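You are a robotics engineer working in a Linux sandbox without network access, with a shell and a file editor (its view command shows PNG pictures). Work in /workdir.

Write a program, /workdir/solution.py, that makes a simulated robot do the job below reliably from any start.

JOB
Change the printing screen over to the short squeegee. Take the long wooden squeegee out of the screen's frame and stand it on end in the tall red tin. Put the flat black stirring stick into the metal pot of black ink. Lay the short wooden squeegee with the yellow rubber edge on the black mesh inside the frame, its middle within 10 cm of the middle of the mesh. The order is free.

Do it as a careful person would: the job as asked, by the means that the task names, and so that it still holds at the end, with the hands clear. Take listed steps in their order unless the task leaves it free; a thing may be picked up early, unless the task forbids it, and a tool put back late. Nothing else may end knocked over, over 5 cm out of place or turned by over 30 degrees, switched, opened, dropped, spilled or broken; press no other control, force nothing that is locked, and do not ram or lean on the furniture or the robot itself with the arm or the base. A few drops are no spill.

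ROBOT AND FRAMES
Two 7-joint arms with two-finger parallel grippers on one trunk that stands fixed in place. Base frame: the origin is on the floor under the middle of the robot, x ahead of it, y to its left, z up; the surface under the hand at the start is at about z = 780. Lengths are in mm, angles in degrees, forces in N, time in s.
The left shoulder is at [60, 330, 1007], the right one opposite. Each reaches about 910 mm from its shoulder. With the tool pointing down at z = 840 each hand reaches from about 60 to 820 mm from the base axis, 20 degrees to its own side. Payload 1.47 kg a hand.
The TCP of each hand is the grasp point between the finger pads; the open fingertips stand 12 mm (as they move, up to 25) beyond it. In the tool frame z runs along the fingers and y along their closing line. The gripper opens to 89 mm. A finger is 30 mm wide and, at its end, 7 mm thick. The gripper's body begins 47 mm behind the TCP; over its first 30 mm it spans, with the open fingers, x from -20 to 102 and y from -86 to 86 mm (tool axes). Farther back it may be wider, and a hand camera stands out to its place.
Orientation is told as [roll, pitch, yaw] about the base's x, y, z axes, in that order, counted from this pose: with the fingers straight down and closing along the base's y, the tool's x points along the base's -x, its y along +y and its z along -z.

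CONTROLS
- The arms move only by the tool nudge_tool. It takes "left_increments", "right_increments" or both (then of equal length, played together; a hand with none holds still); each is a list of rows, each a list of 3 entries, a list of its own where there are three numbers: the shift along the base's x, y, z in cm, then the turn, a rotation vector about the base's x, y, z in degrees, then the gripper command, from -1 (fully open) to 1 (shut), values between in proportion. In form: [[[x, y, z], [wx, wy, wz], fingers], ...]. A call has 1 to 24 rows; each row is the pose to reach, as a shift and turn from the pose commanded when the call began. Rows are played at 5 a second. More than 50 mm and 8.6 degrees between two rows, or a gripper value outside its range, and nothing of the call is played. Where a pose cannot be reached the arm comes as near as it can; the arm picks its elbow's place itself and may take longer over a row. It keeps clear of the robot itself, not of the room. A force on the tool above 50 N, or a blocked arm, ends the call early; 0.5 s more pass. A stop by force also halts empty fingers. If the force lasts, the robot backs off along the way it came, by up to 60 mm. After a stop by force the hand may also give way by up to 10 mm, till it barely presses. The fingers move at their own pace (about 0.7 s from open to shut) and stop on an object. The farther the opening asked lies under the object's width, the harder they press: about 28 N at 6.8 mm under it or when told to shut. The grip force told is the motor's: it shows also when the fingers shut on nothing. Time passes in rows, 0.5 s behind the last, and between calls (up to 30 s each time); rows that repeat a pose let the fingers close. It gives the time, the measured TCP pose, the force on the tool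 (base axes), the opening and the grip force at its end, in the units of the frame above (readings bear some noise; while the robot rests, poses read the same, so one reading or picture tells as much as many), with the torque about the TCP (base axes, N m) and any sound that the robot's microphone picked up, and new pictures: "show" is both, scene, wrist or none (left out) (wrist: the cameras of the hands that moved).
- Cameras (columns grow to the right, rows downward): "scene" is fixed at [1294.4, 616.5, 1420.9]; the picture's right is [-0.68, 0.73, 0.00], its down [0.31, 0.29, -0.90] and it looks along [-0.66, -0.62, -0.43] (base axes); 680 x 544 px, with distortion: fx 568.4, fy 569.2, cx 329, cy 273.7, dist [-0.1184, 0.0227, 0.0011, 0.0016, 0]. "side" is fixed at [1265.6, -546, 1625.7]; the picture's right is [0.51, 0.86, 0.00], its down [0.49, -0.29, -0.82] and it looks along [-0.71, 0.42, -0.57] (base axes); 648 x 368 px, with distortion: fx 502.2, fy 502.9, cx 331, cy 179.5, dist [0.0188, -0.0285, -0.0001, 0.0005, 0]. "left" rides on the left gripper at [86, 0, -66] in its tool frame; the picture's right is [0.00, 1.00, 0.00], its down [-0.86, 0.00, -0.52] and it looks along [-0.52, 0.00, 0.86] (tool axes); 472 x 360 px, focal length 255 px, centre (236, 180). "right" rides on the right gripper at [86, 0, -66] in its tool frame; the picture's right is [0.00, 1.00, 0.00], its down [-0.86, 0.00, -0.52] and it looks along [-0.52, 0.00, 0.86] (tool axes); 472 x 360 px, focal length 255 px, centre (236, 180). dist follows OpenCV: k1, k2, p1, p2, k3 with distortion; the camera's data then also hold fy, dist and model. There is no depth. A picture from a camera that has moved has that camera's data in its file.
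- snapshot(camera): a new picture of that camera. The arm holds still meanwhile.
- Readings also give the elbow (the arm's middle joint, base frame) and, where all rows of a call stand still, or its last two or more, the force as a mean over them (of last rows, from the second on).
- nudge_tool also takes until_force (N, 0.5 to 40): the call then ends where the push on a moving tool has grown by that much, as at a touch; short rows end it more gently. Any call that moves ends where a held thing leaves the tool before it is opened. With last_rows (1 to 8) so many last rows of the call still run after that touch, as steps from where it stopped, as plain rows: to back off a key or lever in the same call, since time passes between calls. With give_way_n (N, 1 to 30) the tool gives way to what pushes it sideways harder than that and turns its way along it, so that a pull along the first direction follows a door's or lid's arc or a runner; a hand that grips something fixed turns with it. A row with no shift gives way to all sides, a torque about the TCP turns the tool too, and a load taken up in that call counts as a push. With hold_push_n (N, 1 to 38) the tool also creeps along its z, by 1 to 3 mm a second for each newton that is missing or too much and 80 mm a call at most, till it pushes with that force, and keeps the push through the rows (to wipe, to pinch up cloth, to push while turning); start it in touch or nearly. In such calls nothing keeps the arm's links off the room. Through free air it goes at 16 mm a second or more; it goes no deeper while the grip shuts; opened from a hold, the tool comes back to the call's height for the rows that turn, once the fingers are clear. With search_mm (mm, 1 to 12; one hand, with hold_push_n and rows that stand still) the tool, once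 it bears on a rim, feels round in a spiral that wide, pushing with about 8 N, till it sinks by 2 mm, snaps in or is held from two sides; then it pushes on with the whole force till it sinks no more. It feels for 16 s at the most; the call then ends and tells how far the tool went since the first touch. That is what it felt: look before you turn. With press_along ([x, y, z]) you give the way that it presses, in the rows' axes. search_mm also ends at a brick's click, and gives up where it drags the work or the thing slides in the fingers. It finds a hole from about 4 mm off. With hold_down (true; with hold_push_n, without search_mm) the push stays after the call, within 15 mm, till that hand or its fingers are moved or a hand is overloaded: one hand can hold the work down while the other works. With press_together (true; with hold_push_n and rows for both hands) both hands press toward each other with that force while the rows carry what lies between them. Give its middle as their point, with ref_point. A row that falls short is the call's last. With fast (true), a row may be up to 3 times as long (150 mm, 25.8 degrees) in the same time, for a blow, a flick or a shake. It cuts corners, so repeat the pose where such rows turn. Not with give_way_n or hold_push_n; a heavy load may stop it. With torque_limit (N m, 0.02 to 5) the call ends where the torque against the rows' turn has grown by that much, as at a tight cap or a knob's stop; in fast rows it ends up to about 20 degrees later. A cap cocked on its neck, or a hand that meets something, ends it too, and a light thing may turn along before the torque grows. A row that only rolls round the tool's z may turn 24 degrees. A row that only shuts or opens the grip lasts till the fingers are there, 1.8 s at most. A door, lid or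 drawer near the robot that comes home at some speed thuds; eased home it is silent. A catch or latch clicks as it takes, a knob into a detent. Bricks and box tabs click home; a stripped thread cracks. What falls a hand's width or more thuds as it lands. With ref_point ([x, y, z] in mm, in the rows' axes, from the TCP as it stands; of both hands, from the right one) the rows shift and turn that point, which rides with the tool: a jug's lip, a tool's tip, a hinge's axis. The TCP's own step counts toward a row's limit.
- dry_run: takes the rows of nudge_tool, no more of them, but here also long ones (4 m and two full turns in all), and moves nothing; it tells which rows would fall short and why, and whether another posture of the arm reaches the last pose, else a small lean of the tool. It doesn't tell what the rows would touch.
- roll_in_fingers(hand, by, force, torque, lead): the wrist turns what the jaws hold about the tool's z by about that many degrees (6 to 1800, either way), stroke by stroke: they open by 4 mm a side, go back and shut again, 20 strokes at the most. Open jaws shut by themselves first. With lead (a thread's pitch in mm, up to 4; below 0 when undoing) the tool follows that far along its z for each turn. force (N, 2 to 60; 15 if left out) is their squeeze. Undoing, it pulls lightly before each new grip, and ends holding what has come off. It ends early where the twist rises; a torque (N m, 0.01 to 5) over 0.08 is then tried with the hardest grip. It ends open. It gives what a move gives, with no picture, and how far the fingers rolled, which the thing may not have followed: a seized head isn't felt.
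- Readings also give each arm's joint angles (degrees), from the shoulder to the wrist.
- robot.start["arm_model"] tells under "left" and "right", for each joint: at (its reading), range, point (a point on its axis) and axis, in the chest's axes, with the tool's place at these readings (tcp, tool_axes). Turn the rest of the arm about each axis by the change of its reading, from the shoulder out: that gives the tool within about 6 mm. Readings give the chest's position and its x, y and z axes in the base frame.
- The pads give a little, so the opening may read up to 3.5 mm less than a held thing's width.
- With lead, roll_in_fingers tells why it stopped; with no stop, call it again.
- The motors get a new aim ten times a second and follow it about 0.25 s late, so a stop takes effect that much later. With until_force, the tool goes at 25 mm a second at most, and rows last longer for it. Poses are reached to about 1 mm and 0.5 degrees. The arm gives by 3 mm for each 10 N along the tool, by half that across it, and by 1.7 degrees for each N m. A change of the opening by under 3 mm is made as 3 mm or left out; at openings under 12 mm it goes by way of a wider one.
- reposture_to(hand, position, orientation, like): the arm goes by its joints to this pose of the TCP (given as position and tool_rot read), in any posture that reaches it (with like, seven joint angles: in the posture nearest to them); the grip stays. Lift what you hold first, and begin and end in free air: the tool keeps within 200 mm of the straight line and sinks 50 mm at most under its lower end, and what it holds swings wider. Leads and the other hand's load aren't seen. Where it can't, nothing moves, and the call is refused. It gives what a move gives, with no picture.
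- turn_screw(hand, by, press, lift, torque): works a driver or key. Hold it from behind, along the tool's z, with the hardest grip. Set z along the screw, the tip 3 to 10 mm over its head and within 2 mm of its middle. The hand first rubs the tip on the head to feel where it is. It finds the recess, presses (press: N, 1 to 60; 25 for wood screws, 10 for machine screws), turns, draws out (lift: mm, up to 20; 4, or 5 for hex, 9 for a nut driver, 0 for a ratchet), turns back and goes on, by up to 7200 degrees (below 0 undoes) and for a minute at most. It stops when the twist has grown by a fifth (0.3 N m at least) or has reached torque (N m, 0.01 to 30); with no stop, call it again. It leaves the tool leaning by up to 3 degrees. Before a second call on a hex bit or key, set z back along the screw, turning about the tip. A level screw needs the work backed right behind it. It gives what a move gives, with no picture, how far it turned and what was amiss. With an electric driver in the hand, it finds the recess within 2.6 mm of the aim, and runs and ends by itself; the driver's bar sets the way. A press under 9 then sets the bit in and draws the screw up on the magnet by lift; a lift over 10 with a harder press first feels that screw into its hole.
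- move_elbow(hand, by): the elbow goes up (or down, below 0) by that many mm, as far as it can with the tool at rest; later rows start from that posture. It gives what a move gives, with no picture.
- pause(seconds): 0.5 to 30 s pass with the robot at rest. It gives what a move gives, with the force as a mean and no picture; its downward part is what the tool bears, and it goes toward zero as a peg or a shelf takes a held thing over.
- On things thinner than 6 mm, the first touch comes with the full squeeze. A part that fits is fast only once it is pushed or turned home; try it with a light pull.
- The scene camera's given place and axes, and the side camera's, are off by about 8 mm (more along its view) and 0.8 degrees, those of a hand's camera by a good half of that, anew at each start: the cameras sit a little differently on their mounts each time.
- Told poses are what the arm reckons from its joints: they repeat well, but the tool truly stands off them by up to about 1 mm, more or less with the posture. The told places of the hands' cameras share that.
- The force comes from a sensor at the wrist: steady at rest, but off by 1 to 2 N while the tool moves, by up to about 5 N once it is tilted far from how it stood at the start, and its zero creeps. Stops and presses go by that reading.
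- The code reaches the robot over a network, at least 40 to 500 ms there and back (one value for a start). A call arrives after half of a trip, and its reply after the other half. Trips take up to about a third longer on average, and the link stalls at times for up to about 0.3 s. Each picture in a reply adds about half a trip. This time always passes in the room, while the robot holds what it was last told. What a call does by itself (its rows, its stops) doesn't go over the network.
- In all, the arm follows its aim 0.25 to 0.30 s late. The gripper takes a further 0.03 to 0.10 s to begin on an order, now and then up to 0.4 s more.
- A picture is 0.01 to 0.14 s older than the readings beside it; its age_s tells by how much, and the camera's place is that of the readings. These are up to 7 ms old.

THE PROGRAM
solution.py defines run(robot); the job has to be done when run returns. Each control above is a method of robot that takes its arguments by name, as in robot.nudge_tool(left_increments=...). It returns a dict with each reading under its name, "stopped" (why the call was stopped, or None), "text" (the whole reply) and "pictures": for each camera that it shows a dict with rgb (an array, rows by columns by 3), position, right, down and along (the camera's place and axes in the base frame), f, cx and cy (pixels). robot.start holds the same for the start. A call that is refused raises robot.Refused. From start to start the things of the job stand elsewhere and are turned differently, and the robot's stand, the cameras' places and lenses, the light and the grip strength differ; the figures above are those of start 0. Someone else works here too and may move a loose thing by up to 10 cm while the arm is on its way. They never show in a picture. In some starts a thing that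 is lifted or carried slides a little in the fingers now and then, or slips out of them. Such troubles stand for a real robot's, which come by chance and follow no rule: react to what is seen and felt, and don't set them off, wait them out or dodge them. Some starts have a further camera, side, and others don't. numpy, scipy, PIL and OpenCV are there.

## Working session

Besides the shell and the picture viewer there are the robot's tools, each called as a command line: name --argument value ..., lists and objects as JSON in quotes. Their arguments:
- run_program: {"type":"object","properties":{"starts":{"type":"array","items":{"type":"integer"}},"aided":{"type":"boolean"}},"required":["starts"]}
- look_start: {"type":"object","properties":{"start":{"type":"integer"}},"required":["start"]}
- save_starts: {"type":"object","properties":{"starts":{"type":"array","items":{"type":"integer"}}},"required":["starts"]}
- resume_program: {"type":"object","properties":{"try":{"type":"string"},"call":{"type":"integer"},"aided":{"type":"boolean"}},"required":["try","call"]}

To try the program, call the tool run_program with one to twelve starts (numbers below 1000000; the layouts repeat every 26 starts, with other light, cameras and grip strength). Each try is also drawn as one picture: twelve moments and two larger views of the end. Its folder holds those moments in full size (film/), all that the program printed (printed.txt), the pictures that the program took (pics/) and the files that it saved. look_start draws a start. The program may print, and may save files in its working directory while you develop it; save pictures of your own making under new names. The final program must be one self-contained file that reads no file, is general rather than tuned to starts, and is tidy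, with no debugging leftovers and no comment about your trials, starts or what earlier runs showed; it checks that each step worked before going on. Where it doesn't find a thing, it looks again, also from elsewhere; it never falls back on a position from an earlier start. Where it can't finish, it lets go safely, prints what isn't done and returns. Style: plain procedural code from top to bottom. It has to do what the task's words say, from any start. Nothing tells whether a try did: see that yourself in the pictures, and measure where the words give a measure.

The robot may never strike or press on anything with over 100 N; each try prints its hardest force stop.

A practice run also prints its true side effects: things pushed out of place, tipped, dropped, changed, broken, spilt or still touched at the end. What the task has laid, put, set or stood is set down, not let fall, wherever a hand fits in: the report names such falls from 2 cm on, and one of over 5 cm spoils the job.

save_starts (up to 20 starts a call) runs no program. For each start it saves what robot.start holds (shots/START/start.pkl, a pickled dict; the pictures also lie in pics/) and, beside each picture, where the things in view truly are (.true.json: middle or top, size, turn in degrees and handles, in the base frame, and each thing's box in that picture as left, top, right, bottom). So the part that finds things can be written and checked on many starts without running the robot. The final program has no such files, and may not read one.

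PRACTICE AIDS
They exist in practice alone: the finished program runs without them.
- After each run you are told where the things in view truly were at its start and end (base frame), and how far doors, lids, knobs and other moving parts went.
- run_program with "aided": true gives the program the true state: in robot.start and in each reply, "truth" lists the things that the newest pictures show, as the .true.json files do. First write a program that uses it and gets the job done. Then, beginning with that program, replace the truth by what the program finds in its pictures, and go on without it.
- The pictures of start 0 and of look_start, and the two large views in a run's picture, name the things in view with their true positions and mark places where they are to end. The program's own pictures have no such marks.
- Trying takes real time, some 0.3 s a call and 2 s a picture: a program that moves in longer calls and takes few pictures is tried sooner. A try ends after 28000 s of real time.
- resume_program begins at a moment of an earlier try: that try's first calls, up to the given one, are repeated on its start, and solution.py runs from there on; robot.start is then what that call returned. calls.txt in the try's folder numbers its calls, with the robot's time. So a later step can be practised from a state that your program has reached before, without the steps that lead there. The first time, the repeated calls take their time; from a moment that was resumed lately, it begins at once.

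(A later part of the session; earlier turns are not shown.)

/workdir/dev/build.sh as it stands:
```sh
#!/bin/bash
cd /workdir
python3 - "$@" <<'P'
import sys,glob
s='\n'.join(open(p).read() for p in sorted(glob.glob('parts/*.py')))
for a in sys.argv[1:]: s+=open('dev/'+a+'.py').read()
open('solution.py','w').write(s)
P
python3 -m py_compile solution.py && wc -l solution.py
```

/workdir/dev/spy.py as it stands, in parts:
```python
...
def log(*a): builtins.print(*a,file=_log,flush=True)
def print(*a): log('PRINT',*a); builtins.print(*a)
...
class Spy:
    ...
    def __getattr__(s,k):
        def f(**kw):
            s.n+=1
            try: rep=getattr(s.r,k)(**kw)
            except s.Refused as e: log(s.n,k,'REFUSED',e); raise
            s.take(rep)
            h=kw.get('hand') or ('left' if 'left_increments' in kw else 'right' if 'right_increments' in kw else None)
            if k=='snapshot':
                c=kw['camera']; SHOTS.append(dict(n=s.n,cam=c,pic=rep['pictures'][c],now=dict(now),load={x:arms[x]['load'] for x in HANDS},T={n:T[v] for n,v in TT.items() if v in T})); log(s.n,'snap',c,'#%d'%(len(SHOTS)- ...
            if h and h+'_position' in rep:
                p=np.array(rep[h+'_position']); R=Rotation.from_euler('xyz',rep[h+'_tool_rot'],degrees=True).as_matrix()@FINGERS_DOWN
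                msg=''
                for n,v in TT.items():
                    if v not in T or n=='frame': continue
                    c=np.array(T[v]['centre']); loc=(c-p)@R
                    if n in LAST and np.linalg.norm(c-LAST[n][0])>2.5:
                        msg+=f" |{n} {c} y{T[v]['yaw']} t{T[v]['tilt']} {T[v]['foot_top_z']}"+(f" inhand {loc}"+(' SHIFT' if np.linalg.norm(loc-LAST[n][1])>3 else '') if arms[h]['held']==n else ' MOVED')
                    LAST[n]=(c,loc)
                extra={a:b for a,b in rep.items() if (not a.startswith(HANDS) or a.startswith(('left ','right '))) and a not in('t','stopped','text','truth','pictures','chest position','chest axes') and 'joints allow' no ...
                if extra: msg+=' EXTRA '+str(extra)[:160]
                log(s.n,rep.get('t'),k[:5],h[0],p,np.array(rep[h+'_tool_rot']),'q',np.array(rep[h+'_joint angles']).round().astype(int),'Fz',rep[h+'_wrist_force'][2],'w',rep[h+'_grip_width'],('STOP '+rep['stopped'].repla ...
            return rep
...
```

run_program --starts '[32,21,34,35,36,37,38,39,40,41,42,43]' --aided true

```text
start 32: the program crashed; ended at 221 s after 117 calls; force stops 0; side effects: none; picture: runs/016_start32/film.png
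truly, at the start (base frame, mm): long squeegee middle [584.0, 98.0, 796.0], turned -90.0 degrees; red tool tin middle [366.0, -408.0, 865.0], turned 12.0 degrees; black ink stirrer middle [232.0, 71.0, 783.0], turned -84.0 degrees; black ink pot middle [378.0, 323.0, 823.0], turned -47.0 degrees; short squeegee middle [324.0, -45.0, 790.0], turned -90.0 degrees; screen mesh top [760.0, 98.0, 786.0], turned -90.0 degrees
truly, at the end (base frame, mm): long squeegee middle [363.0, -410.0, 931.0], turned 13.0 degrees; red tool tin middle [366.0, -408.0, 865.0], turned 12.0 degrees; black ink stirrer middle [232.0, 71.0, 783.0], turned -84.0 degrees; black ink pot middle [378.0, 323.0, 823.0], turned -47.0 degrees; short squeegee middle [324.0, -45.0, 790.0], turned -90.0 degrees; screen mesh top [760.0, 98.0, 786.0], turned -90.0 degrees; lid middle [727.0, -316.0, 1008.0], turned 4.0 degrees; red ink pot middle [515.0, -365.0, 828.0], turned -10.0 degrees; black rag middle [534.0, -250.0, 789.0], its own corners [[465.0, -302.0, 780.0], [600.0, -308.0, 780.0], [606.0, -184.0, 780.0], [452.0, -186.0, 784.0]], 74% lying open
truly, parts that move: printing screen turns from 0 (shut) to 100 (open) degrees: -0 at the start, -0 to -0 on the way, -0 at the end
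Setback: the hand with the long squeegee was stopped.
The long squeegee is no longer in the hand.
Traceback (most recent call last):
  File "solution.py", line 1430, in run
    try: _run(robot)
         ~~~~^^^^^^^
  File "solution.py", line 1345, in run
    if attempt(robot, do_job, name, tries[name] > 0):
       ~~~~~~~^^^^^^^^^^^^^^^^^^^^^^^^^^^^^^^^^^^^^^
  File "solution.py", line 1320, in attempt
    step(robot, *details)
    ~~~~^^^^^^^^^^^^^^^^^
  File "solution.py", line 1335, in do_job
    JOBS[name](robot)
    ~~~~~~~~~~^^^^^^^
  File "solution.py", line 1200, in stand_long_squeegee
    put_in(robot, hand, tin_route, (45, 135, 225, 315), WIDE_OPEN, 75)
    ~~~~~~^^^^^^^^^^^^^^^^^^^^^^^^^^^^^^^^^^^^^^^^^^^^^^^^^^^^^^^^^^^^
  File "solution.py", line 1182, in put_in
    if not stands_in(name, [take_view(robot, h) for h in HANDS]):
           ~~~~~~~~~^^^^^^^^^^^^^^^^^^^^^^^^^^^^^^^^^^^^^^^^^^^^
  File "solution.py", line 1423, in stands_in
    RS.clear(); CALLS.append(('stands',name,ids(views),TARGET[name],state())); r=_stands_in(name,views); log('STANDS',name,ids(views),r,'%.2f'%max(RS[-5:])); return r
                                                                                                                                               ~~~^^^^^^^^^
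ValueError: max() iterable argument is empty

start 21: the program crashed; ended at 127 s after 77 calls; force stops 0; side effects: none; picture: runs/016_start21/film.png
truly, at the start (base frame, mm): long squeegee middle [634.0, 48.0, 796.0], turned -90.0 degrees; red tool tin middle [358.0, -469.0, 865.0], turned -106.0 degrees; black ink stirrer middle [295.0, 177.0, 783.0], turned -65.0 degrees; black ink pot middle [412.0, 159.0, 823.0], turned -180.0 degrees; short squeegee middle [374.0, -95.0, 790.0], turned -90.0 degrees; screen mesh top [810.0, 48.0, 786.0], turned -90.0 degrees
truly, at the end (base frame, mm): long squeegee middle [356.0, -470.0, 931.0], turned -87.0 degrees; red tool tin middle [358.0, -469.0, 865.0], turned -106.0 degrees; black ink stirrer middle [295.0, 177.0, 783.0], turned -65.0 degrees; black ink pot middle [412.0, 159.0, 823.0], turned -180.0 degrees; short squeegee middle [374.0, -95.0, 790.0], turned -90.0 degrees; screen mesh top [810.0, 48.0, 786.0], turned -90.0 degrees; black rag middle [584.0, -300.0, 789.0], its own corners [[515.0, -352.0, 780.0], [650.0, -358.0, 780.0], [656.0, -234.0, 780.0], [502.0, -236.0, 784.0]], 74% lying open; red ink pot middle [565.0, -415.0, 828.0], turned -10.0 degrees; lid middle [777.0, -366.0, 1008.0], turned 4.0 degrees; green ink pot middle [675.0, -400.0, 828.0], turned -50.0 degrees; large thinner bottle middle [777.0, -366.0, 896.0], turned 4.0 degrees
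truly, parts that move: printing screen turns from 0 (shut) to 100 (open) degrees: -0 at the start, -0 to -0 on the way, -0 at the end
Traceback (most recent call last):
  File "solution.py", line 1430, in run
    try: _run(robot)
         ~~~~^^^^^^^
  File "solution.py", line 1345, in run
    if attempt(robot, do_job, name, tries[name] > 0):
       ~~~~~~~^^^^^^^^^^^^^^^^^^^^^^^^^^^^^^^^^^^^^^
  File "solution.py", line 1320, in attempt
    step(robot, *details)
    ~~~~^^^^^^^^^^^^^^^^^
  File "solution.py", line 1335, in do_job
    JOBS[name](robot)
    ~~~~~~~~~~^^^^^^^
  File "solution.py", line 1200, in stand_long_squeegee
    put_in(robot, hand, tin_route, (45, 135, 225, 315), WIDE_OPEN, 75)
    ~~~~~~^^^^^^^^^^^^^^^^^^^^^^^^^^^^^^^^^^^^^^^^^^^^^^^^^^^^^^^^^^^^
  File "solution.py", line 1182, in put_in
    if not stands_in(name, [take_view(robot, h) for h in HANDS]):
           ~~~~~~~~~^^^^^^^^^^^^^^^^^^^^^^^^^^^^^^^^^^^^^^^^^^^^
  File "solution.py", line 1423, in stands_in
    RS.clear(); CALLS.append(('stands',name,ids(views),TARGET[name],state())); r=_stands_in(name,views); log('STANDS',name,ids(views),r,'%.2f'%max(RS[-5:])); return r
                                                                                                                                               ~~~^^^^^^^^^
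ValueError: max() iterable argument is empty

start 34: the program crashed; ended at 129 s after 76 calls; force stops 0; side effects: none; picture: runs/016_start34/film.png
truly, at the start (base frame, mm): long squeegee middle [634.0, 48.0, 796.0], turned -90.0 degrees; red tool tin middle [354.0, -381.0, 865.0], turned -100.0 degrees; black ink stirrer middle [483.0, -52.0, 783.0], turned 81.0 degrees; black ink pot middle [460.0, 163.0, 823.0], turned 124.0 degrees; short squeegee middle [374.0, -95.0, 790.0], turned -90.0 degrees; screen mesh top [810.0, 48.0, 786.0], turned -90.0 degrees
truly, at the end (base frame, mm): long squeegee middle [354.0, -382.0, 931.0], turned 129.0 degrees; red tool tin middle [354.0, -381.0, 865.0], turned -100.0 degrees; black ink stirrer middle [483.0, -52.0, 783.0], turned 81.0 degrees; black ink pot middle [460.0, 163.0, 823.0], turned 124.0 degrees; short squeegee middle [374.0, -95.0, 790.0], turned -90.0 degrees; screen mesh top [810.0, 48.0, 786.0], turned -90.0 degrees; black rag middle [584.0, -300.0, 789.0], its own corners [[515.0, -353.0, 780.0], [650.0, -358.0, 780.0], [656.0, -234.0, 780.0], [502.0, -236.0, 784.0]], 74% lying open; red ink pot middle [565.0, -415.0, 828.0], turned -10.0 degrees; lid middle [777.0, -366.0, 1008.0], turned 4.0 degrees
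truly, parts that move: printing screen turns from 0 (shut) to 100 (open) degrees: -0 at the start, -0 to -0 on the way, -0 at the end
Traceback (most recent call last):
  File "solution.py", line 1430, in run
    try: _run(robot)
         ~~~~^^^^^^^
  File "solution.py", line 1345, in run
    if attempt(robot, do_job, name, tries[name] > 0):
       ~~~~~~~^^^^^^^^^^^^^^^^^^^^^^^^^^^^^^^^^^^^^^
  File "solution.py", line 1320, in attempt
    step(robot, *details)
    ~~~~^^^^^^^^^^^^^^^^^
  File "solution.py", line 1335, in do_job
    JOBS[name](robot)
    ~~~~~~~~~~^^^^^^^
  File "solution.py", line 1200, in stand_long_squeegee
    put_in(robot, hand, tin_route, (45, 135, 225, 315), WIDE_OPEN, 75)
    ~~~~~~^^^^^^^^^^^^^^^^^^^^^^^^^^^^^^^^^^^^^^^^^^^^^^^^^^^^^^^^^^^^
  File "solution.py", line 1182, in put_in
    if not stands_in(name, [take_view(robot, h) for h in HANDS]):
           ~~~~~~~~~^^^^^^^^^^^^^^^^^^^^^^^^^^^^^^^^^^^^^^^^^^^^
  File "solution.py", line 1423, in stands_in
    RS.clear(); CALLS.append(('stands',name,ids(views),TARGET[name],state())); r=_stands_in(name,views); log('STANDS',name,ids(views),r,'%.2f'%max(RS[-5:])); return r
                                                                                                                                               ~~~^^^^^^^^^
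ValueError: max() iterable argument is empty

start 35: the program crashed; ended at 123 s after 77 calls; force stops 0; side effects: none; picture: runs/016_start35/film.png
truly, at the start (base frame, mm): long squeegee middle [634.0, 48.0, 796.0], turned -90.0 degrees; red tool tin middle [363.0, -402.0, 865.0], turned -25.0 degrees; black ink stirrer middle [268.0, 195.0, 783.0], turned -85.0 degrees; black ink pot middle [457.0, 310.0, 823.0], turned 66.0 degrees; short squeegee middle [374.0, -95.0, 790.0], turned -90.0 degrees; screen mesh top [810.0, 48.0, 786.0], turned -90.0 degrees
truly, at the end (base frame, mm): long squeegee middle [359.0, -404.0, 931.0], turned -28.0 degrees; red tool tin middle [363.0, -402.0, 865.0], turned -25.0 degrees; black ink stirrer middle [268.0, 195.0, 783.0], turned -85.0 degrees; black ink pot middle [457.0, 310.0, 823.0], turned 66.0 degrees; short squeegee middle [374.0, -95.0, 790.0], turned -90.0 degrees; screen mesh top [810.0, 48.0, 786.0], turned -90.0 degrees; lid middle [777.0, -366.0, 1008.0], turned 4.0 degrees; black rag middle [584.0, -300.0, 789.0], its own corners [[515.0, -353.0, 780.0], [650.0, -358.0, 780.0], [656.0, -234.0, 780.0], [502.0, -236.0, 784.0]], 74% lying open; red ink pot middle [565.0, -415.0, 828.0], turned -10.0 degrees; green ink pot middle [675.0, -400.0, 828.0], turned -50.0 degrees; large thinner bottle middle [777.0, -366.0, 896.0], turned 4.0 degrees
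truly, parts that move: printing screen turns from 0 (shut) to 100 (open) degrees: -0 at the start, -0 to -0 on the way, -0 at the end
Traceback (most recent call last):
  File "solution.py", line 1430, in run
    try: _run(robot)
         ~~~~^^^^^^^
  File "solution.py", line 1345, in run
    if attempt(robot, do_job, name, tries[name] > 0):
       ~~~~~~~^^^^^^^^^^^^^^^^^^^^^^^^^^^^^^^^^^^^^^
  File "solution.py", line 1320, in attempt
    step(robot, *details)
    ~~~~^^^^^^^^^^^^^^^^^
  File "solution.py", line 1335, in do_job
    JOBS[name](robot)
    ~~~~~~~~~~^^^^^^^
  File "solution.py", line 1200, in stand_long_squeegee
    put_in(robot, hand, tin_route, (45, 135, 225, 315), WIDE_OPEN, 75)
    ~~~~~~^^^^^^^^^^^^^^^^^^^^^^^^^^^^^^^^^^^^^^^^^^^^^^^^^^^^^^^^^^^^
  File "solution.py", line 1182, in put_in
    if not stands_in(name, [take_view(robot, h) for h in HANDS]):
           ~~~~~~~~~^^^^^^^^^^^^^^^^^^^^^^^^^^^^^^^^^^^^^^^^^^^^
  File "solution.py", line 1423, in stands_in
    RS.clear(); CALLS.append(('stands',name,ids(views),TARGET[name],state())); r=_stands_in(name,views); log('STANDS',name,ids(views),r,'%.2f'%max(RS[-5:])); return r
                                                                                                                                               ~~~^^^^^^^^^
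ValueError: max() iterable argument is empty

start 36: the program crashed; ended at 155 s after 77 calls; force stops 0; side effects: none; picture: runs/016_start36/film.png
truly, at the start (base frame, mm): long squeegee middle [684.0, -2.0, 796.0], turned -90.0 degrees; red tool tin middle [473.0, -436.0, 865.0], turned -141.0 degrees; black ink stirrer middle [320.0, 17.0, 783.0], turned -92.0 degrees; black ink pot middle [520.0, 258.0, 823.0], turned 151.0 degrees; short squeegee middle [424.0, -145.0, 790.0], turned -90.0 degrees; screen mesh top [860.0, -2.0, 786.0], turned -90.0 degrees
truly, at the end (base frame, mm): long squeegee middle [473.0, -435.0, 931.0], turned -122.0 degrees; red tool tin middle [473.0, -436.0, 865.0], turned -141.0 degrees; black ink stirrer middle [320.0, 17.0, 783.0], turned -92.0 degrees; black ink pot middle [520.0, 258.0, 823.0], turned 151.0 degrees; short squeegee middle [424.0, -145.0, 790.0], turned -90.0 degrees; screen mesh top [860.0, -2.0, 786.0], turned -90.0 degrees; red ink pot middle [615.0, -465.0, 828.0], turned -10.0 degrees; lid middle [827.0, -416.0, 1008.0], turned 4.0 degrees
truly, parts that move: printing screen turns from 0 (shut) to 100 (open) degrees: -0 at the start, -0 to -0 on the way, -0 at the end
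Traceback (most recent call last):
  File "solution.py", line 1430, in run
    try: _run(robot)
         ~~~~^^^^^^^
  File "solution.py", line 1345, in run
    if attempt(robot, do_job, name, tries[name] > 0):
       ~~~~~~~^^^^^^^^^^^^^^^^^^^^^^^^^^^^^^^^^^^^^^
  File "solution.py", line 1320, in attempt
    step(robot, *details)
    ~~~~^^^^^^^^^^^^^^^^^
  File "solution.py", line 1335, in do_job
    JOBS[name](robot)
    ~~~~~~~~~~^^^^^^^
  File "solution.py", line 1200, in stand_long_squeegee
    put_in(robot, hand, tin_route, (45, 135, 225, 315), WIDE_OPEN, 75)
    ~~~~~~^^^^^^^^^^^^^^^^^^^^^^^^^^^^^^^^^^^^^^^^^^^^^^^^^^^^^^^^^^^^
  File "solution.py", line 1182, in put_in
    if not stands_in(name, [take_view(robot, h) for h in HANDS]):
           ~~~~~~~~~^^^^^^^^^^^^^^^^^^^^^^^^^^^^^^^^^^^^^^^^^^^^
  File "solution.py", line 1423, in stands_in
    RS.clear(); CALLS.append(('stands',name,ids(views),TARGET[name],state())); r=_stands_in(name,views); log('STANDS',name,ids(views),r,'%.2f'%max(RS[-5:])); return r
                                                                                                                                               ~~~^^^^^^^^^
ValueError: max() iterable argument is empty

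start 37: the program crashed; ended at 122 s after 76 calls; force stops 0; side effects: none; picture: runs/016_start37/film.png
truly, at the start (base frame, mm): long squeegee middle [634.0, -2.0, 796.0], turned -90.0 degrees; red tool tin middle [300.0, -477.0, 865.0], turned -13.0 degrees; black ink stirrer middle [423.0, 81.0, 783.0], turned 68.0 degrees; black ink pot middle [459.0, 253.0, 823.0], turned 100.0 degrees; short squeegee middle [374.0, -145.0, 790.0], turned -90.0 degrees; screen mesh top [810.0, -2.0, 786.0], turned -90.0 degrees
truly, at the end (base frame, mm): long squeegee middle [300.0, -480.0, 931.0], turned -12.0 degrees; red tool tin middle [300.0, -477.0, 865.0], turned -13.0 degrees; black ink stirrer middle [423.0, 81.0, 783.0], turned 68.0 degrees; black ink pot middle [459.0, 253.0, 823.0], turned 100.0 degrees; short squeegee middle [374.0, -145.0, 790.0], turned -90.0 degrees; screen mesh top [810.0, -2.0, 786.0], turned -90.0 degrees; black rag middle [584.0, -350.0, 789.0], its own corners [[515.0, -402.0, 780.0], [650.0, -408.0, 780.0], [656.0, -284.0, 780.0], [502.0, -286.0, 784.0]], 74% lying open; red ink pot middle [565.0, -465.0, 828.0], turned -10.0 degrees
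truly, parts that move: printing screen turns from 0 (shut) to 100 (open) degrees: -0 at the start, -0 to -0 on the way, -0 at the end
Traceback (most recent call last):
  File "solution.py", line 1430, in run
    try: _run(robot)
         ~~~~^^^^^^^
  File "solution.py", line 1345, in run
    if attempt(robot, do_job, name, tries[name] > 0):
       ~~~~~~~^^^^^^^^^^^^^^^^^^^^^^^^^^^^^^^^^^^^^^
  File "solution.py", line 1320, in attempt
    step(robot, *details)
    ~~~~^^^^^^^^^^^^^^^^^
  File "solution.py", line 1335, in do_job
    JOBS[name](robot)
    ~~~~~~~~~~^^^^^^^
  File "solution.py", line 1200, in stand_long_squeegee
    put_in(robot, hand, tin_route, (45, 135, 225, 315), WIDE_OPEN, 75)
    ~~~~~~^^^^^^^^^^^^^^^^^^^^^^^^^^^^^^^^^^^^^^^^^^^^^^^^^^^^^^^^^^^^
  File "solution.py", line 1182, in put_in
    if not stands_in(name, [take_view(robot, h) for h in HANDS]):
           ~~~~~~~~~^^^^^^^^^^^^^^^^^^^^^^^^^^^^^^^^^^^^^^^^^^^^
  File "solution.py", line 1423, in stands_in
    RS.clear(); CALLS.append(('stands',name,ids(views),TARGET[name],state())); r=_stands_in(name,views); log('STANDS',name,ids(views),r,'%.2f'%max(RS[-5:])); return r
                                                                                                                                               ~~~^^^^^^^^^
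ValueError: max() iterable argument is empty

start 38: the program crashed; ended at 141 s after 76 calls; force stops 0; side effects: none; picture: runs/016_start38/film.png
truly, at the start (base frame, mm): long squeegee middle [634.0, -2.0, 796.0], turned -90.0 degrees; red tool tin middle [408.0, -426.0, 865.0], turned -25.0 degrees; black ink stirrer middle [470.0, -159.0, 783.0], turned 76.0 degrees; black ink pot middle [473.0, 141.0, 823.0], turned -60.0 degrees; short squeegee middle [374.0, -145.0, 790.0], turned -90.0 degrees; screen mesh top [810.0, -2.0, 786.0], turned -90.0 degrees
truly, at the end (base frame, mm): long squeegee middle [408.0, -426.0, 931.0], turned -21.0 degrees; red tool tin middle [408.0, -426.0, 865.0], turned -25.0 degrees; black ink stirrer middle [470.0, -159.0, 783.0], turned 76.0 degrees; black ink pot middle [473.0, 141.0, 823.0], turned -60.0 degrees; short squeegee middle [374.0, -145.0, 790.0], turned -90.0 degrees; screen mesh top [810.0, -2.0, 786.0], turned -90.0 degrees; lid middle [777.0, -416.0, 1008.0], turned 4.0 degrees; red ink pot middle [565.0, -465.0, 828.0], turned -10.0 degrees; black rag middle [584.0, -350.0, 789.0], its own corners [[515.0, -403.0, 780.0], [650.0, -408.0, 780.0], [656.0, -284.0, 780.0], [502.0, -286.0, 784.0]], 74% lying open
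truly, parts that move: printing screen turns from 0 (shut) to 100 (open) degrees: -0 at the start, -0 to -0 on the way, -0 at the end
Traceback (most recent call last):
  File "solution.py", line 1430, in run
    try: _run(robot)
         ~~~~^^^^^^^
  File "solution.py", line 1345, in run
    if attempt(robot, do_job, name, tries[name] > 0):
       ~~~~~~~^^^^^^^^^^^^^^^^^^^^^^^^^^^^^^^^^^^^^^
  File "solution.py", line 1320, in attempt
    step(robot, *details)
    ~~~~^^^^^^^^^^^^^^^^^
  File "solution.py", line 1335, in do_job
    JOBS[name](robot)
    ~~~~~~~~~~^^^^^^^
  File "solution.py", line 1200, in stand_long_squeegee
    put_in(robot, hand, tin_route, (45, 135, 225, 315), WIDE_OPEN, 75)
    ~~~~~~^^^^^^^^^^^^^^^^^^^^^^^^^^^^^^^^^^^^^^^^^^^^^^^^^^^^^^^^^^^^
  File "solution.py", line 1182, in put_in
    if not stands_in(name, [take_view(robot, h) for h in HANDS]):
           ~~~~~~~~~^^^^^^^^^^^^^^^^^^^^^^^^^^^^^^^^^^^^^^^^^^^^
  File "solution.py", line 1423, in stands_in
    RS.clear(); CALLS.append(('stands',name,ids(views),TARGET[name],state())); r=_stands_in(name,views); log('STANDS',name,ids(views),r,'%.2f'%max(RS[-5:])); return r
                                                                                                                                               ~~~^^^^^^^^^
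ValueError: max() iterable argument is empty

start 39: the program crashed; ended at 132 s after 73 calls; force stops 0; side effects: none; picture: runs/016_start39/film.png
truly, at the start (base frame, mm): long squeegee middle [634.0, 48.0, 796.0], turned -90.0 degrees; red tool tin middle [373.0, -459.0, 865.0], turned -36.0 degrees; black ink stirrer middle [333.0, 80.0, 783.0], turned 36.0 degrees; black ink pot middle [460.0, 304.0, 823.0], turned 81.0 degrees; short squeegee middle [374.0, -95.0, 790.0], turned -90.0 degrees; screen mesh top [810.0, 48.0, 786.0], turned -90.0 degrees
truly, at the end (base frame, mm): long squeegee middle [373.0, -459.0, 931.0], turned -32.0 degrees; red tool tin middle [373.0, -459.0, 865.0], turned -36.0 degrees; black ink stirrer middle [333.0, 80.0, 783.0], turned 36.0 degrees; black ink pot middle [460.0, 304.0, 823.0], turned 81.0 degrees; short squeegee middle [374.0, -95.0, 790.0], turned -90.0 degrees; screen mesh top [810.0, 48.0, 786.0], turned -90.0 degrees; lid middle [777.0, -366.0, 1008.0], turned 4.0 degrees; red ink pot middle [565.0, -415.0, 828.0], turned -10.0 degrees; black rag middle [584.0, -300.0, 789.0], its own corners [[515.0, -353.0, 780.0], [650.0, -358.0, 780.0], [656.0, -234.0, 780.0], [502.0, -236.0, 784.0]], 74% lying open; green ink pot middle [675.0, -400.0, 828.0], turned -50.0 degrees; large thinner bottle middle [777.0, -366.0, 896.0], turned 4.0 degrees
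truly, parts that move: printing screen turns from 0 (shut) to 100 (open) degrees: -0 at the start, -0 to -0 on the way, -0 at the end
Traceback (most recent call last):
  File "solution.py", line 1430, in run
    try: _run(robot)
         ~~~~^^^^^^^
  File "solution.py", line 1345, in run
    if attempt(robot, do_job, name, tries[name] > 0):
       ~~~~~~~^^^^^^^^^^^^^^^^^^^^^^^^^^^^^^^^^^^^^^
  File "solution.py", line 1320, in attempt
    step(robot, *details)
    ~~~~^^^^^^^^^^^^^^^^^
  File "solution.py", line 1335, in do_job
    JOBS[name](robot)
    ~~~~~~~~~~^^^^^^^
  File "solution.py", line 1200, in stand_long_squeegee
    put_in(robot, hand, tin_route, (45, 135, 225, 315), WIDE_OPEN, 75)
    ~~~~~~^^^^^^^^^^^^^^^^^^^^^^^^^^^^^^^^^^^^^^^^^^^^^^^^^^^^^^^^^^^^
  File "solution.py", line 1182, in put_in
    if not stands_in(name, [take_view(robot, h) for h in HANDS]):
           ~~~~~~~~~^^^^^^^^^^^^^^^^^^^^^^^^^^^^^^^^^^^^^^^^^^^^
  File "solution.py", line 1423, in stands_in
    RS.clear(); CALLS.append(('stands',name,ids(views),TARGET[name],state())); r=_stands_in(name,views); log('STANDS',name,ids(views),r,'%.2f'%max(RS[-5:])); return r
                                                                                                                                               ~~~^^^^^^^^^
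ValueError: max() iterable argument is empty

start 40: the program crashed; ended at 128 s after 77 calls; force stops 0; side effects: none; picture: runs/016_start40/film.png
truly, at the start (base frame, mm): long squeegee middle [634.0, 48.0, 796.0], turned -90.0 degrees; red tool tin middle [375.0, -502.0, 865.0], turned -126.0 degrees; black ink stirrer middle [298.0, 158.0, 783.0], turned -101.0 degrees; black ink pot middle [460.0, 238.0, 823.0], turned 163.0 degrees; short squeegee middle [374.0, -95.0, 790.0], turned -90.0 degrees; screen mesh top [810.0, 48.0, 786.0], turned -90.0 degrees
truly, at the end (base frame, mm): long squeegee middle [377.0, -503.0, 931.0], turned -102.0 degrees; red tool tin middle [375.0, -502.0, 865.0], turned -126.0 degrees; black ink stirrer middle [298.0, 158.0, 783.0], turned -101.0 degrees; black ink pot middle [460.0, 238.0, 823.0], turned 163.0 degrees; short squeegee middle [374.0, -95.0, 790.0], turned -90.0 degrees; screen mesh top [810.0, 48.0, 786.0], turned -90.0 degrees; lid middle [777.0, -366.0, 1008.0], turned 4.0 degrees; red ink pot middle [565.0, -415.0, 828.0], turned -10.0 degrees; black rag middle [584.0, -300.0, 789.0], its own corners [[515.0, -353.0, 780.0], [650.0, -358.0, 780.0], [656.0, -234.0, 780.0], [502.0, -236.0, 784.0]], 74% lying open; green ink pot middle [675.0, -400.0, 828.0], turned -50.0 degrees; large thinner bottle middle [777.0, -366.0, 896.0], turned 4.0 degrees
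truly, parts that move: printing screen turns from 0 (shut) to 100 (open) degrees: -0 at the start, -0 to -0 on the way, -0 at the end
Traceback (most recent call last):
  File "solution.py", line 1430, in run
    try: _run(robot)
         ~~~~^^^^^^^
  File "solution.py", line 1345, in run
    if attempt(robot, do_job, name, tries[name] > 0):
       ~~~~~~~^^^^^^^^^^^^^^^^^^^^^^^^^^^^^^^^^^^^^^
  File "solution.py", line 1320, in attempt
    step(robot, *details)
    ~~~~^^^^^^^^^^^^^^^^^
  File "solution.py", line 1335, in do_job
    JOBS[name](robot)
    ~~~~~~~~~~^^^^^^^
  File "solution.py", line 1200, in stand_long_squeegee
    put_in(robot, hand, tin_route, (45, 135, 225, 315), WIDE_OPEN, 75)
    ~~~~~~^^^^^^^^^^^^^^^^^^^^^^^^^^^^^^^^^^^^^^^^^^^^^^^^^^^^^^^^^^^^
  File "solution.py", line 1182, in put_in
    if not stands_in(name, [take_view(robot, h) for h in HANDS]):
           ~~~~~~~~~^^^^^^^^^^^^^^^^^^^^^^^^^^^^^^^^^^^^^^^^^^^^
  File "solution.py", line 1423, in stands_in
    RS.clear(); CALLS.append(('stands',name,ids(views),TARGET[name],state())); r=_stands_in(name,views); log('STANDS',name,ids(views),r,'%.2f'%max(RS[-5:])); return r
                                                                                                                                               ~~~^^^^^^^^^
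ValueError: max() iterable argument is empty

start 41: the program crashed; ended at 131 s after 74 calls; force stops 0; side effects: none; picture: runs/016_start41/film.png
truly, at the start (base frame, mm): long squeegee middle [634.0, 48.0, 796.0], turned -90.0 degrees; red tool tin middle [381.0, -435.0, 865.0], turned -15.0 degrees; black ink stirrer middle [485.0, -23.0, 783.0], turned -87.0 degrees; black ink pot middle [364.0, 245.0, 823.0], turned 85.0 degrees; short squeegee middle [374.0, -95.0, 790.0], turned -90.0 degrees; screen mesh top [810.0, 48.0, 786.0], turned -90.0 degrees
truly, at the end (base frame, mm): long squeegee middle [378.0, -438.0, 932.0], turned 120.0 degrees; red tool tin middle [381.0, -435.0, 865.0], turned -15.0 degrees; black ink stirrer middle [485.0, -23.0, 783.0], turned -87.0 degrees; black ink pot middle [364.0, 245.0, 823.0], turned 85.0 degrees; short squeegee middle [374.0, -95.0, 790.0], turned -90.0 degrees; screen mesh top [810.0, 48.0, 786.0], turned -90.0 degrees; lid middle [777.0, -366.0, 1008.0], turned 4.0 degrees; black rag middle [584.0, -300.0, 789.0], its own corners [[515.0, -353.0, 780.0], [650.0, -358.0, 780.0], [656.0, -234.0, 780.0], [502.0, -236.0, 784.0]], 74% lying open; red ink pot middle [565.0, -415.0, 828.0], turned -10.0 degrees
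truly, parts that move: printing screen turns from 0 (shut) to 100 (open) degrees: -0 at the start, -0 to -0 on the way, -0 at the end
Traceback (most recent call last):
  File "solution.py", line 1430, in run
    try: _run(robot)
         ~~~~^^^^^^^
  File "solution.py", line 1345, in run
    if attempt(robot, do_job, name, tries[name] > 0):
       ~~~~~~~^^^^^^^^^^^^^^^^^^^^^^^^^^^^^^^^^^^^^^
  File "solution.py", line 1320, in attempt
    step(robot, *details)
    ~~~~^^^^^^^^^^^^^^^^^
  File "solution.py", line 1335, in do_job
    JOBS[name](robot)
    ~~~~~~~~~~^^^^^^^
  File "solution.py", line 1200, in stand_long_squeegee
    put_in(robot, hand, tin_route, (45, 135, 225, 315), WIDE_OPEN, 75)
    ~~~~~~^^^^^^^^^^^^^^^^^^^^^^^^^^^^^^^^^^^^^^^^^^^^^^^^^^^^^^^^^^^^
  File "solution.py", line 1182, in put_in
    if not stands_in(name, [take_view(robot, h) for h in HANDS]):
           ~~~~~~~~~^^^^^^^^^^^^^^^^^^^^^^^^^^^^^^^^^^^^^^^^^^^^
  File "solution.py", line 1423, in stands_in
    RS.clear(); CALLS.append(('stands',name,ids(views),TARGET[name],state())); r=_stands_in(name,views); log('STANDS',name,ids(views),r,'%.2f'%max(RS[-5:])); return r
                                                                                                                                               ~~~^^^^^^^^^
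ValueError: max() iterable argument is empty

start 42: the program crashed; ended at 130 s after 77 calls; force stops 0; side effects: none; picture: runs/016_start42/film.png
truly, at the start (base frame, mm): long squeegee middle [634.0, 48.0, 796.0], turned -90.0 degrees; red tool tin middle [316.0, -298.0, 865.0], turned 79.0 degrees; black ink stirrer middle [340.0, 198.0, 783.0], turned -83.0 degrees; black ink pot middle [455.0, 157.0, 823.0], turned -45.0 degrees; short squeegee middle [374.0, -95.0, 790.0], turned -90.0 degrees; screen mesh top [810.0, 48.0, 786.0], turned -90.0 degrees
truly, at the end (base frame, mm): long squeegee middle [315.0, -300.0, 931.0], turned 94.0 degrees; red tool tin middle [316.0, -298.0, 865.0], turned 79.0 degrees; black ink stirrer middle [340.0, 198.0, 783.0], turned -83.0 degrees; black ink pot middle [455.0, 157.0, 823.0], turned -45.0 degrees; short squeegee middle [374.0, -95.0, 790.0], turned -90.0 degrees; screen mesh top [810.0, 48.0, 786.0], turned -90.0 degrees
truly, parts that move: printing screen turns from 0 (shut) to 100 (open) degrees: -0 at the start, -0 to -0 on the way, -0 at the end
Traceback (most recent call last):
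  File "solution.py", line 1430, in run
    try: _run(robot)
         ~~~~^^^^^^^
  File "solution.py", line 1345, in run
    if attempt(robot, do_job, name, tries[name] > 0):
       ~~~~~~~^^^^^^^^^^^^^^^^^^^^^^^^^^^^^^^^^^^^^^
  File "solution.py", line 1320, in attempt
    step(robot, *details)
    ~~~~^^^^^^^^^^^^^^^^^
  File "solution.py", line 1335, in do_job
    JOBS[name](robot)
    ~~~~~~~~~~^^^^^^^
  File "solution.py", line 1200, in stand_long_squeegee
    put_in(robot, hand, tin_route, (45, 135, 225, 315), WIDE_OPEN, 75)
    ~~~~~~^^^^^^^^^^^^^^^^^^^^^^^^^^^^^^^^^^^^^^^^^^^^^^^^^^^^^^^^^^^^
  File "solution.py", line 1182, in put_in
    if not stands_in(name, [take_view(robot, h) for h in HANDS]):
           ~~~~~~~~~^^^^^^^^^^^^^^^^^^^^^^^^^^^^^^^^^^^^^^^^^^^^
  File "solution.py", line 1423, in stands_in
    RS.clear(); CALLS.append(('stands',name,ids(views),TARGET[name],state())); r=_stands_in(name,views); log('STANDS',name,ids(views),r,'%.2f'%max(RS[-5:])); return r
                                                                                                                                               ~~~^^^^^^^^^
ValueError: max() iterable argument is empty

start 43: the program crashed; ended at 138 s after 74 calls; force stops 0; side effects: none; picture: runs/016_start43/film.png
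truly, at the start (base frame, mm): long squeegee middle [634.0, 48.0, 796.0], turned -90.0 degrees; red tool tin middle [406.0, -454.0, 865.0], turned 60.0 degrees; black ink stirrer middle [331.0, 165.0, 783.0], turned 101.0 degrees; black ink pot middle [457.0, 155.0, 823.0], turned 137.0 degrees; short squeegee middle [374.0, -95.0, 790.0], turned -90.0 degrees; screen mesh top [810.0, 48.0, 786.0], turned -90.0 degrees
truly, at the end (base frame, mm): long squeegee middle [404.0, -456.0, 931.0], turned 75.0 degrees; red tool tin middle [406.0, -454.0, 865.0], turned 60.0 degrees; black ink stirrer middle [331.0, 165.0, 783.0], turned 101.0 degrees; black ink pot middle [457.0, 155.0, 823.0], turned 137.0 degrees; short squeegee middle [374.0, -95.0, 790.0], turned -90.0 degrees; screen mesh top [810.0, 48.0, 786.0], turned -90.0 degrees; lid middle [777.0, -366.0, 1008.0], turned 4.0 degrees; black rag middle [584.0, -300.0, 789.0], its own corners [[515.0, -353.0, 780.0], [650.0, -358.0, 780.0], [656.0, -234.0, 780.0], [502.0, -236.0, 784.0]], 74% lying open; red ink pot middle [565.0, -415.0, 828.0], turned -10.0 degrees; green ink pot middle [675.0, -400.0, 828.0], turned -50.0 degrees; large thinner bottle middle [777.0, -366.0, 896.0], turned 4.0 degrees
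truly, parts that move: printing screen turns from 0 (shut) to 100 (open) degrees: -0 at the start, -0 to -0 on the way, -0 at the end
Traceback (most recent call last):
  File "solution.py", line 1430, in run
    try: _run(robot)
         ~~~~^^^^^^^
  File "solution.py", line 1345, in run
    if attempt(robot, do_job, name, tries[name] > 0):
       ~~~~~~~^^^^^^^^^^^^^^^^^^^^^^^^^^^^^^^^^^^^^^
  File "solution.py", line 1320, in attempt
    step(robot, *details)
    ~~~~^^^^^^^^^^^^^^^^^
  File "solution.py", line 1335, in do_job
    JOBS[name](robot)
    ~~~~~~~~~~^^^^^^^
  File "solution.py", line 1200, in stand_long_squeegee
    put_in(robot, hand, tin_route, (45, 135, 225, 315), WIDE_OPEN, 75)
    ~~~~~~^^^^^^^^^^^^^^^^^^^^^^^^^^^^^^^^^^^^^^^^^^^^^^^^^^^^^^^^^^^^
  File "solution.py", line 1182, in put_in
    if not stands_in(name, [take_view(robot, h) for h in HANDS]):
           ~~~~~~~~~^^^^^^^^^^^^^^^^^^^^^^^^^^^^^^^^^^^^^^^^^^^^
  File "solution.py", line 1423, in stands_in
    RS.clear(); CALLS.append(('stands',name,ids(views),TARGET[name],state())); r=_stands_in(name,views); log('STANDS',name,ids(views),r,'%.2f'%max(RS[-5:])); return r
                                                                                                                                               ~~~^^^^^^^^^
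ValueError: max() iterable argument is empty
```

```bash
cd /workdir && sed -i "s/'%.2f'%max(RS\[-5:\])/'%.2f'%max(RS[-5:]+[0])/" dev/spy.py && rm -rf runs/016_* && dev/build.sh spy
```

```text
1441 solution.py
```

run_program --starts '[32,21]' --aided true

```text
start 32: the program ran to its end; ended at 540 s after 291 calls; force stops 0; side effects: none; picture: runs/017_start32/film.png
truly, at the start (base frame, mm): long squeegee middle [584.0, 98.0, 796.0], turned -90.0 degrees; red tool tin middle [366.0, -408.0, 865.0], turned 12.0 degrees; black ink stirrer middle [232.0, 71.0, 783.0], turned -84.0 degrees; black ink pot middle [378.0, 323.0, 823.0], turned -47.0 degrees; short squeegee middle [324.0, -45.0, 790.0], turned -90.0 degrees; screen mesh top [760.0, 98.0, 786.0], turned -90.0 degrees
truly, at the end (base frame, mm): long squeegee middle [365.0, -413.0, 931.0], turned 8.0 degrees; red tool tin middle [366.0, -408.0, 865.0], turned 12.0 degrees; black ink stirrer middle [392.0, 352.0, 859.0], turned -114.0 degrees; black ink pot middle [379.0, 324.0, 823.0], turned -47.0 degrees; short squeegee middle [760.0, 94.0, 796.0], turned -30.0 degrees; screen mesh top [760.0, 98.0, 786.0], turned -90.0 degrees
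truly, parts that move: printing screen turns from 0 (shut) to 100 (open) degrees: -0 at the start, -0 to -0 on the way, -0 at the end; middle wing screw turns from 0 (shut) to 180 (open) degrees: 0 at the start, 0 to 0 on the way, 0 at the end; left wing screw turns from 0 (shut) to 180 (open) degrees: 0 at the start, 0 to 0 on the way, 0 at the end; right wing screw turns from 0 (shut) to 180 (open) degrees: 0 at the start, 0 to 0 on the way, 0 at the end
Setback: the hand with the short squeegee was stopped.
The short squeegee is no longer in the hand.
Setback: the short squeegee has slipped out of the hand.
The short squeegee is no longer in the hand.
Setback: the left arm was stopped on its way.
The short squeegee is no longer in the hand.
Setback: the left arm was stopped on its way.
The short squeegee is no longer in the hand.
Setback: the short squeegee did not lie flat.
All three things are in their places.

start 21: the program ran to its end; ended at 228 s after 144 calls; force stops 0; side effects: none; picture: runs/017_start21/film.png
truly, at the start (base frame, mm): long squeegee middle [634.0, 48.0, 796.0], turned -90.0 degrees; red tool tin middle [358.0, -469.0, 865.0], turned -106.0 degrees; black ink stirrer middle [295.0, 177.0, 783.0], turned -65.0 degrees; black ink pot middle [412.0, 159.0, 823.0], turned -180.0 degrees; short squeegee middle [374.0, -95.0, 790.0], turned -90.0 degrees; screen mesh top [810.0, 48.0, 786.0], turned -90.0 degrees
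truly, at the end (base frame, mm): long squeegee middle [357.0, -471.0, 931.0], turned -86.0 degrees; red tool tin middle [358.0, -469.0, 865.0], turned -106.0 degrees; black ink stirrer middle [390.0, 181.0, 859.0], turned -45.0 degrees; black ink pot middle [412.0, 159.0, 823.0], turned -180.0 degrees; short squeegee middle [772.0, 61.0, 796.0], turned -30.0 degrees; screen mesh top [810.0, 48.0, 786.0], turned -90.0 degrees
truly, parts that move: printing screen turns from 0 (shut) to 100 (open) degrees: -0 at the start, -0 to -0 on the way, -0 at the end; middle wing screw turns from 0 (shut) to 180 (open) degrees: 0 at the start, 0 to 0 on the way, 0 at the end; left wing screw turns from 0 (shut) to 180 (open) degrees: 0 at the start, 0 to 0 on the way, 0 at the end; right wing screw turns from 0 (shut) to 180 (open) degrees: 0 at the start, 0 to 0 on the way, 0 at the end
All three things are in their places.
```

```bash
cd /workdir && grep -n -B5 -A1 "PRINT Setback" runs/017_start32/log.txt | grep -v "LOCATE\|snap\|^--" | sed -E "s/q \[[^]]*\]//; s/  +/ /g; s/the force on the tool//" | cut -c1-260; grep -E "^(GRASP|LEANING|DRAG)" runs/017_start32/log.txt
```

```text
116-94 165.7 nudge l [325.4 -37.2 798.5] [ 0.1 29.9 89.8] Fz 1.0 w 88.7 STOP stopped in row 11 (left hand): touch EXTRA {'stopped in row 11 (left hand)': " changed by as much as was asked; the commanded pose now lies on the row's line, as far along as the too
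117-95 166.8 nudge l [324.9 -36.1 801.9] [ 0.1 29.9 89.8] Fz 0.0 w 88.7 
118-96 168.6 nudge l [324.2 -36.3 802. ] [ 0.1 30.3 90.1] Fz 0.2 w 83.1 
119-97 170.9 nudge l [324.7 -36.1 893.7] [ 0. 30.2 90.2] Fz 0.1 w 32.0 STOP stopped in row 9 (left hand): the held thing left the tool |short [345. -45. 790.] y-81.0 t84 [774.0, 806.0] inhand [-44.4 -20.3 94.1] SHIFT EXTRA {'stopped in row 9 (left hand)': 'the
120:PRINT Setback: the hand with the short squeegee was stopped.
121-98 172.5 nudge l [324.9 -36.3 893.6] [ 0. 30.2 90.2] Fz 0.2 w 0.0 
155-125 223.1 nudge l [346. -45. 792.8] [ 0. 0.1 98.6] Fz 0.8 w 88.4 STOP stopped in row 11 (left hand): touch EXTRA {'stopped in row 11 (left hand)': " changed by as much as was asked; the commanded pose now lies on the row's line, as far along as the too
156-126 224.2 nudge l [344.2 -43.9 797. ] [-0.1 0. 98.6] Fz 0.0 w 88.4 
157-127 226.1 nudge l [344.2 -44.1 797.4] [ 0. 0.1 98.6] Fz 0.5 w 82.8 
158-128 227.9 nudge l [343.5 -44. 838.1] [ 0. 0. 98.6] Fz -0.2 w 0.0 STOP stopped in row 4 (left hand): the held thing left the tool EXTRA {'stopped in row 4 (left hand)': 'the held thing left the tool; the commanded pose is now the measured one'}
159:PRINT Setback: the short squeegee has slipped out of the hand.
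160-129 229.5 nudge l [343.7 -44.1 838.1] [-0.1 0.1 98.6] Fz 0.0 w 0.0 
240-192 342.9 nudge l [345.7 -43.6 796.8] [-0.1 0. 98. ] Fz 0.2 w 83.1 
241-193 345.9 nudge l [345.7 -43.5 916.6] [ 0. -0.1 98. ] Fz -1.3 w 83.1 |short [346. -44. 910.] y-82.0 t84 [893.0, 926.0] inhand [ 0.5 -0.2 6.6]
243-HOLD short [45] [ 0.8 -0.6 6.3] end [75.8 -0.4 5.3] bend 90.8 err [ 0.3 -0.4 -0.3] 0.72
244-195 348.2 repos l [441.8 -48.8 936.6] [ 2.3 1. 106.7] Fz -1.3 w 10.4 STOP stopped (left hand): the held thing left the tool |short [406. -55. 790.] y-82.0 t84 [774.0, 806.0] inhand [ -6.9 30.2 147.8] SHIFT EXTRA {'heard': 'thud', 'stopped (left hand)': 'th
245:PRINT Setback: the left arm was stopped on its way.
246-196 349.8 nudge l [434.8 -54.6 938.1] [ 2.4 1.1 105.9] Fz 0.1 w 0.0 
279-222 399.6 nudge l [403.2 -31.9 800.5] [-0.1 15.2 97.6] Fz 0.1 w 83.1 
280-223 402.6 nudge l [402.8 -31.5 920.8] [-0.1 15.1 97.5] Fz -1.6 w 83.1 |short [406. -55. 910.] y-82.0 t84 [894.0, 926.0] inhand [20.1 -0.1 16.6]
282-HOLD short [51] [ 5.2 -0.3 11.9] end [77.6 -0.9 31.5] bend 74.9 err [-14.9 -0.2 -4.7] 0.62
283-225 404.8 repos l [517.2 -23.9 935.7] [ 0.5 14.4 113.1] Fz -0.9 w 20.4 STOP stopped (left hand): the held thing left the tool |short [432. -72. 809.] y-95.0 t116 [780.0, 838.0] inhand [-21. 96.1 126.3] SHIFT EXTRA {'stopped (left hand)': 'the held thing le
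284:PRINT Setback: the left arm was stopped on its way.
285-226 406.4 nudge l [511.3 -29.7 936.7] [ 0.4 14.7 112.3] Fz 0.0 w 0.0 
307-245 451.2 nudge l [415.1 -55.6 850.6] [ 0.1 0.1 120.1] Fz 0.1 w 0.0 
308-246 453.1 nudge l [414.6 -54.9 838.8] [ 0.1 0.1 120.1] Fz 0.2 w 0.0 STOP stopped in row 5 (left hand): touch EXTRA {'stopped in row 5 (left hand)': " changed by as much as was asked; the commanded pose now lies on the row's line, as far along as the tool
309-247 456.0 nudge l [388.7 -40.9 829.5] [ 0.1 0.1 120.1] Fz 1.1 w 0.0 |short [419. -64. 791.] y-92.0 t88 [778.0, 805.0] MOVED
310-248 459.1 nudge l [364. -26.6 828.9] [ 0. 0.3 120.1] Fz 4.7 w 0.0 |short [387. -62. 792.] y-107.0 t90 [780.0, 804.0] MOVED
311-249 461.7 nudge l [362.9 -25.2 955.1] [ 0.1 0.1 120.1] Fz 0.1 w 0.0 |short [385. -60. 790.] y-106.0 t84 [774.0, 806.0] MOVED
312:PRINT Setback: the short squeegee did not lie flat.
313-250 463.9 nudge l [363. -25.3 955.1] [ 0.1 0.1 120.1] Fz 0.1 w 88.7 
GRASP long right [   1.  -103.4   42.     0. ]
GRASP short left [ 0.  0. 30.  0.]
LEANING short [26, 27] None None best 0.56 flat 0.55 true [345.0, -45.0, 790.0] 84
GRASP short left [ 0.  0.  0. 10.]
GRASP stick left [  0.  -45.    0.   18.3]
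LEANING short [40, 41] None None best 0.58 flat 0.58 true [345.0, -44.0, 790.0] 84
GRASP short left [ 0.  0.  0. 10.]
LEANING short [46, 47] None None best 0.60 flat 0.59 true [406.0, -55.0, 790.0] 84
GRASP short left [  0.  -20.   15.   11.7]
LEANING short [52, 53] [431.5 -72.6 806.5] [ 0.5 25.1] best 0.61 flat 0.39 true [432.0, -72.0, 809.0] 116
DRAG short [-52.  30.   0.]
LEANING short [54, 55] None None best 0.54 flat 0.54 true [385.0, -60.0, 790.0] 84
GRASP short left [ 0.  0. 15.  5.]
```

```bash
cd /workdir && cat > dev/t_slip.py <<'P'
import re,glob,sys,numpy as np
out={}
for f in sorted(glob.glob('/workdir/runs/0*/log.txt')):
    name=None; L=open(f).read().split('\n'); dist=None; lifts=0
    for i,l in enumerate(L):
        if l.startswith('GRASP'): name=l.split()[1]; dist=None; hand=l.split()[2][0]
        m=re.match(r'\d+ ([\d.]+) (nudge|repos) (\w) \[([^\]]*)\].* w ([\d.]+) (.*)',l)
        if not m or not name or m[3]!=hand: continue
        p=np.array(m[4].split(),float); w=float(m[5])
        if dist is None:
            if (name=='stick' and 12<w<30 or name!='stick' and 78<w<86) and p[2]<830: dist=0; last=p
            continue
        dist+=np.linalg.norm(p-last); last=p
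        if l.startswith('DROPPED'): name=None
        if 'left the tool' in l:
            if not any(x.startswith('DROPPED') for x in L[i:i+3]): out.setdefault(name,[]).append('%.0f'%dist)
            name=None
for k in out: print(k,' '.join(sorted(out[k],key=float)))
P
python3 dev/t_slip.py; cat dev/droponly.py
```

```text
short 41 48 50 53 53 58 61 75 80 83 92 94 99 218 236 271
long 44 130 137 179
stick 58

# dev: after each drop only look, then go on with the next thing
def run(robot):
    robot=Spy(robot)
    try:
        note(robot.start); read_arm_models(robot.start); find_everything(robot)
        for name in ('stick','short','long'):
            attempt(robot,JOBS[name])
            if name in world:
                views=look_round(robot,place_of(name,20)); before=world[name]
                CALLS.append(('askew',name,ids(views),(before[:2],(280,280)),state()))
                locate(name,views,before[:2],(280,280)); log('LANDED',name,T.get(TT[name]))
                if TT[name] in T: world[name]=true_place(name)
    finally: pickle.dump(dict(shots=SHOTS,start=robot.start,calls=CALLS),open('shots.pkl','wb'))
```

```bash
cd /workdir && cat > dev/t_slide.py <<'P'
import re,glob,sys,numpy as np,os
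np.set_printoptions(suppress=True,precision=1)
for f in sorted(glob.glob('/workdir/runs/0*/log.txt')):
    if '014_' in f: continue
    last={}; ev=[]
    for l in open(f):
        if l.startswith('GRASP'): last={}; ev.append('/'+l.split()[1][:2])
        if 'left the tool' in l: ev.append('OUT'); last={}; continue
        for m in re.finditer(r'\|(\w+) \[[^\]]*\] y\S+ t\S+ \[([^\]]*)\] inhand \[([^\]]*)\]',l):
            p=np.array(m[3].split(),float); n=m[1]; foot=float(m[2].split(',')[0])
            if n in last and foot>815 and last[n][1]>815:
                d=p-last[n][0]
                if n!='long' and np.linalg.norm(d)>2.5 or n=='long' and abs(np.linalg.norm(p-[-11,0,9])-np.linalg.norm(last[n][0]-[-11,0,9]))>2.5: ev.append(str(d).replace(' ',',').replace(',,',',').replace(',,',',').replace('[,','['))
            last[n]=(p,foot)
    if any(not e.startswith('/') for e in ev): print(f.split('/')[-2][1:],' '.join(ev)[:200])
P
python3 dev/t_slide.py
```

```text
09_start6 OUT [-5.5,0.,1.8]
12_start3 /lo [-4.5,0.7,3.6] /sh /st
12_start6 /lo /sh OUT /sh [-2.5,0.1,4.7] /st
12_start9 /lo OUT /lo [-2.4,-0.8,5.2] /sh [-0.7,0.3,2.9] [-0.2,0.,3.8] /st
13_start13 /lo /sh /st [-1.4,0.,2.1]
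13_start15 /lo /sh OUT /sh OUT /st [0.6,0.6,2.8] [1.,0.4,2.3] /sh
13_start18 /lo [0.6,-1.2,5.8] /sh /st [0.,0.1,3.9]
13_start21 /lo [6.9,0.2,8.,] /sh OUT /st OUT /st [0.5,0.4,2.9]
15_start24 /lo [-2.8,-0.2,7.3] /sh OUT /sh /st /sh
15_start31 /lo /sh OUT /sh /st [0.9,-0.2,2.4] [-5.7,0.4,54.1] /sh /sh OUT /sh
15_start32 /lo /lo [-5.7,-0.7,4.5] /sh OUT /sh OUT /st /st /sh /sh /sh OUT /sh
17_start21 /lo [-2.9,-0.3,3.1] /sh /st
17_start32 /lo /sh OUT /sh OUT /st /sh OUT /sh OUT /sh
```

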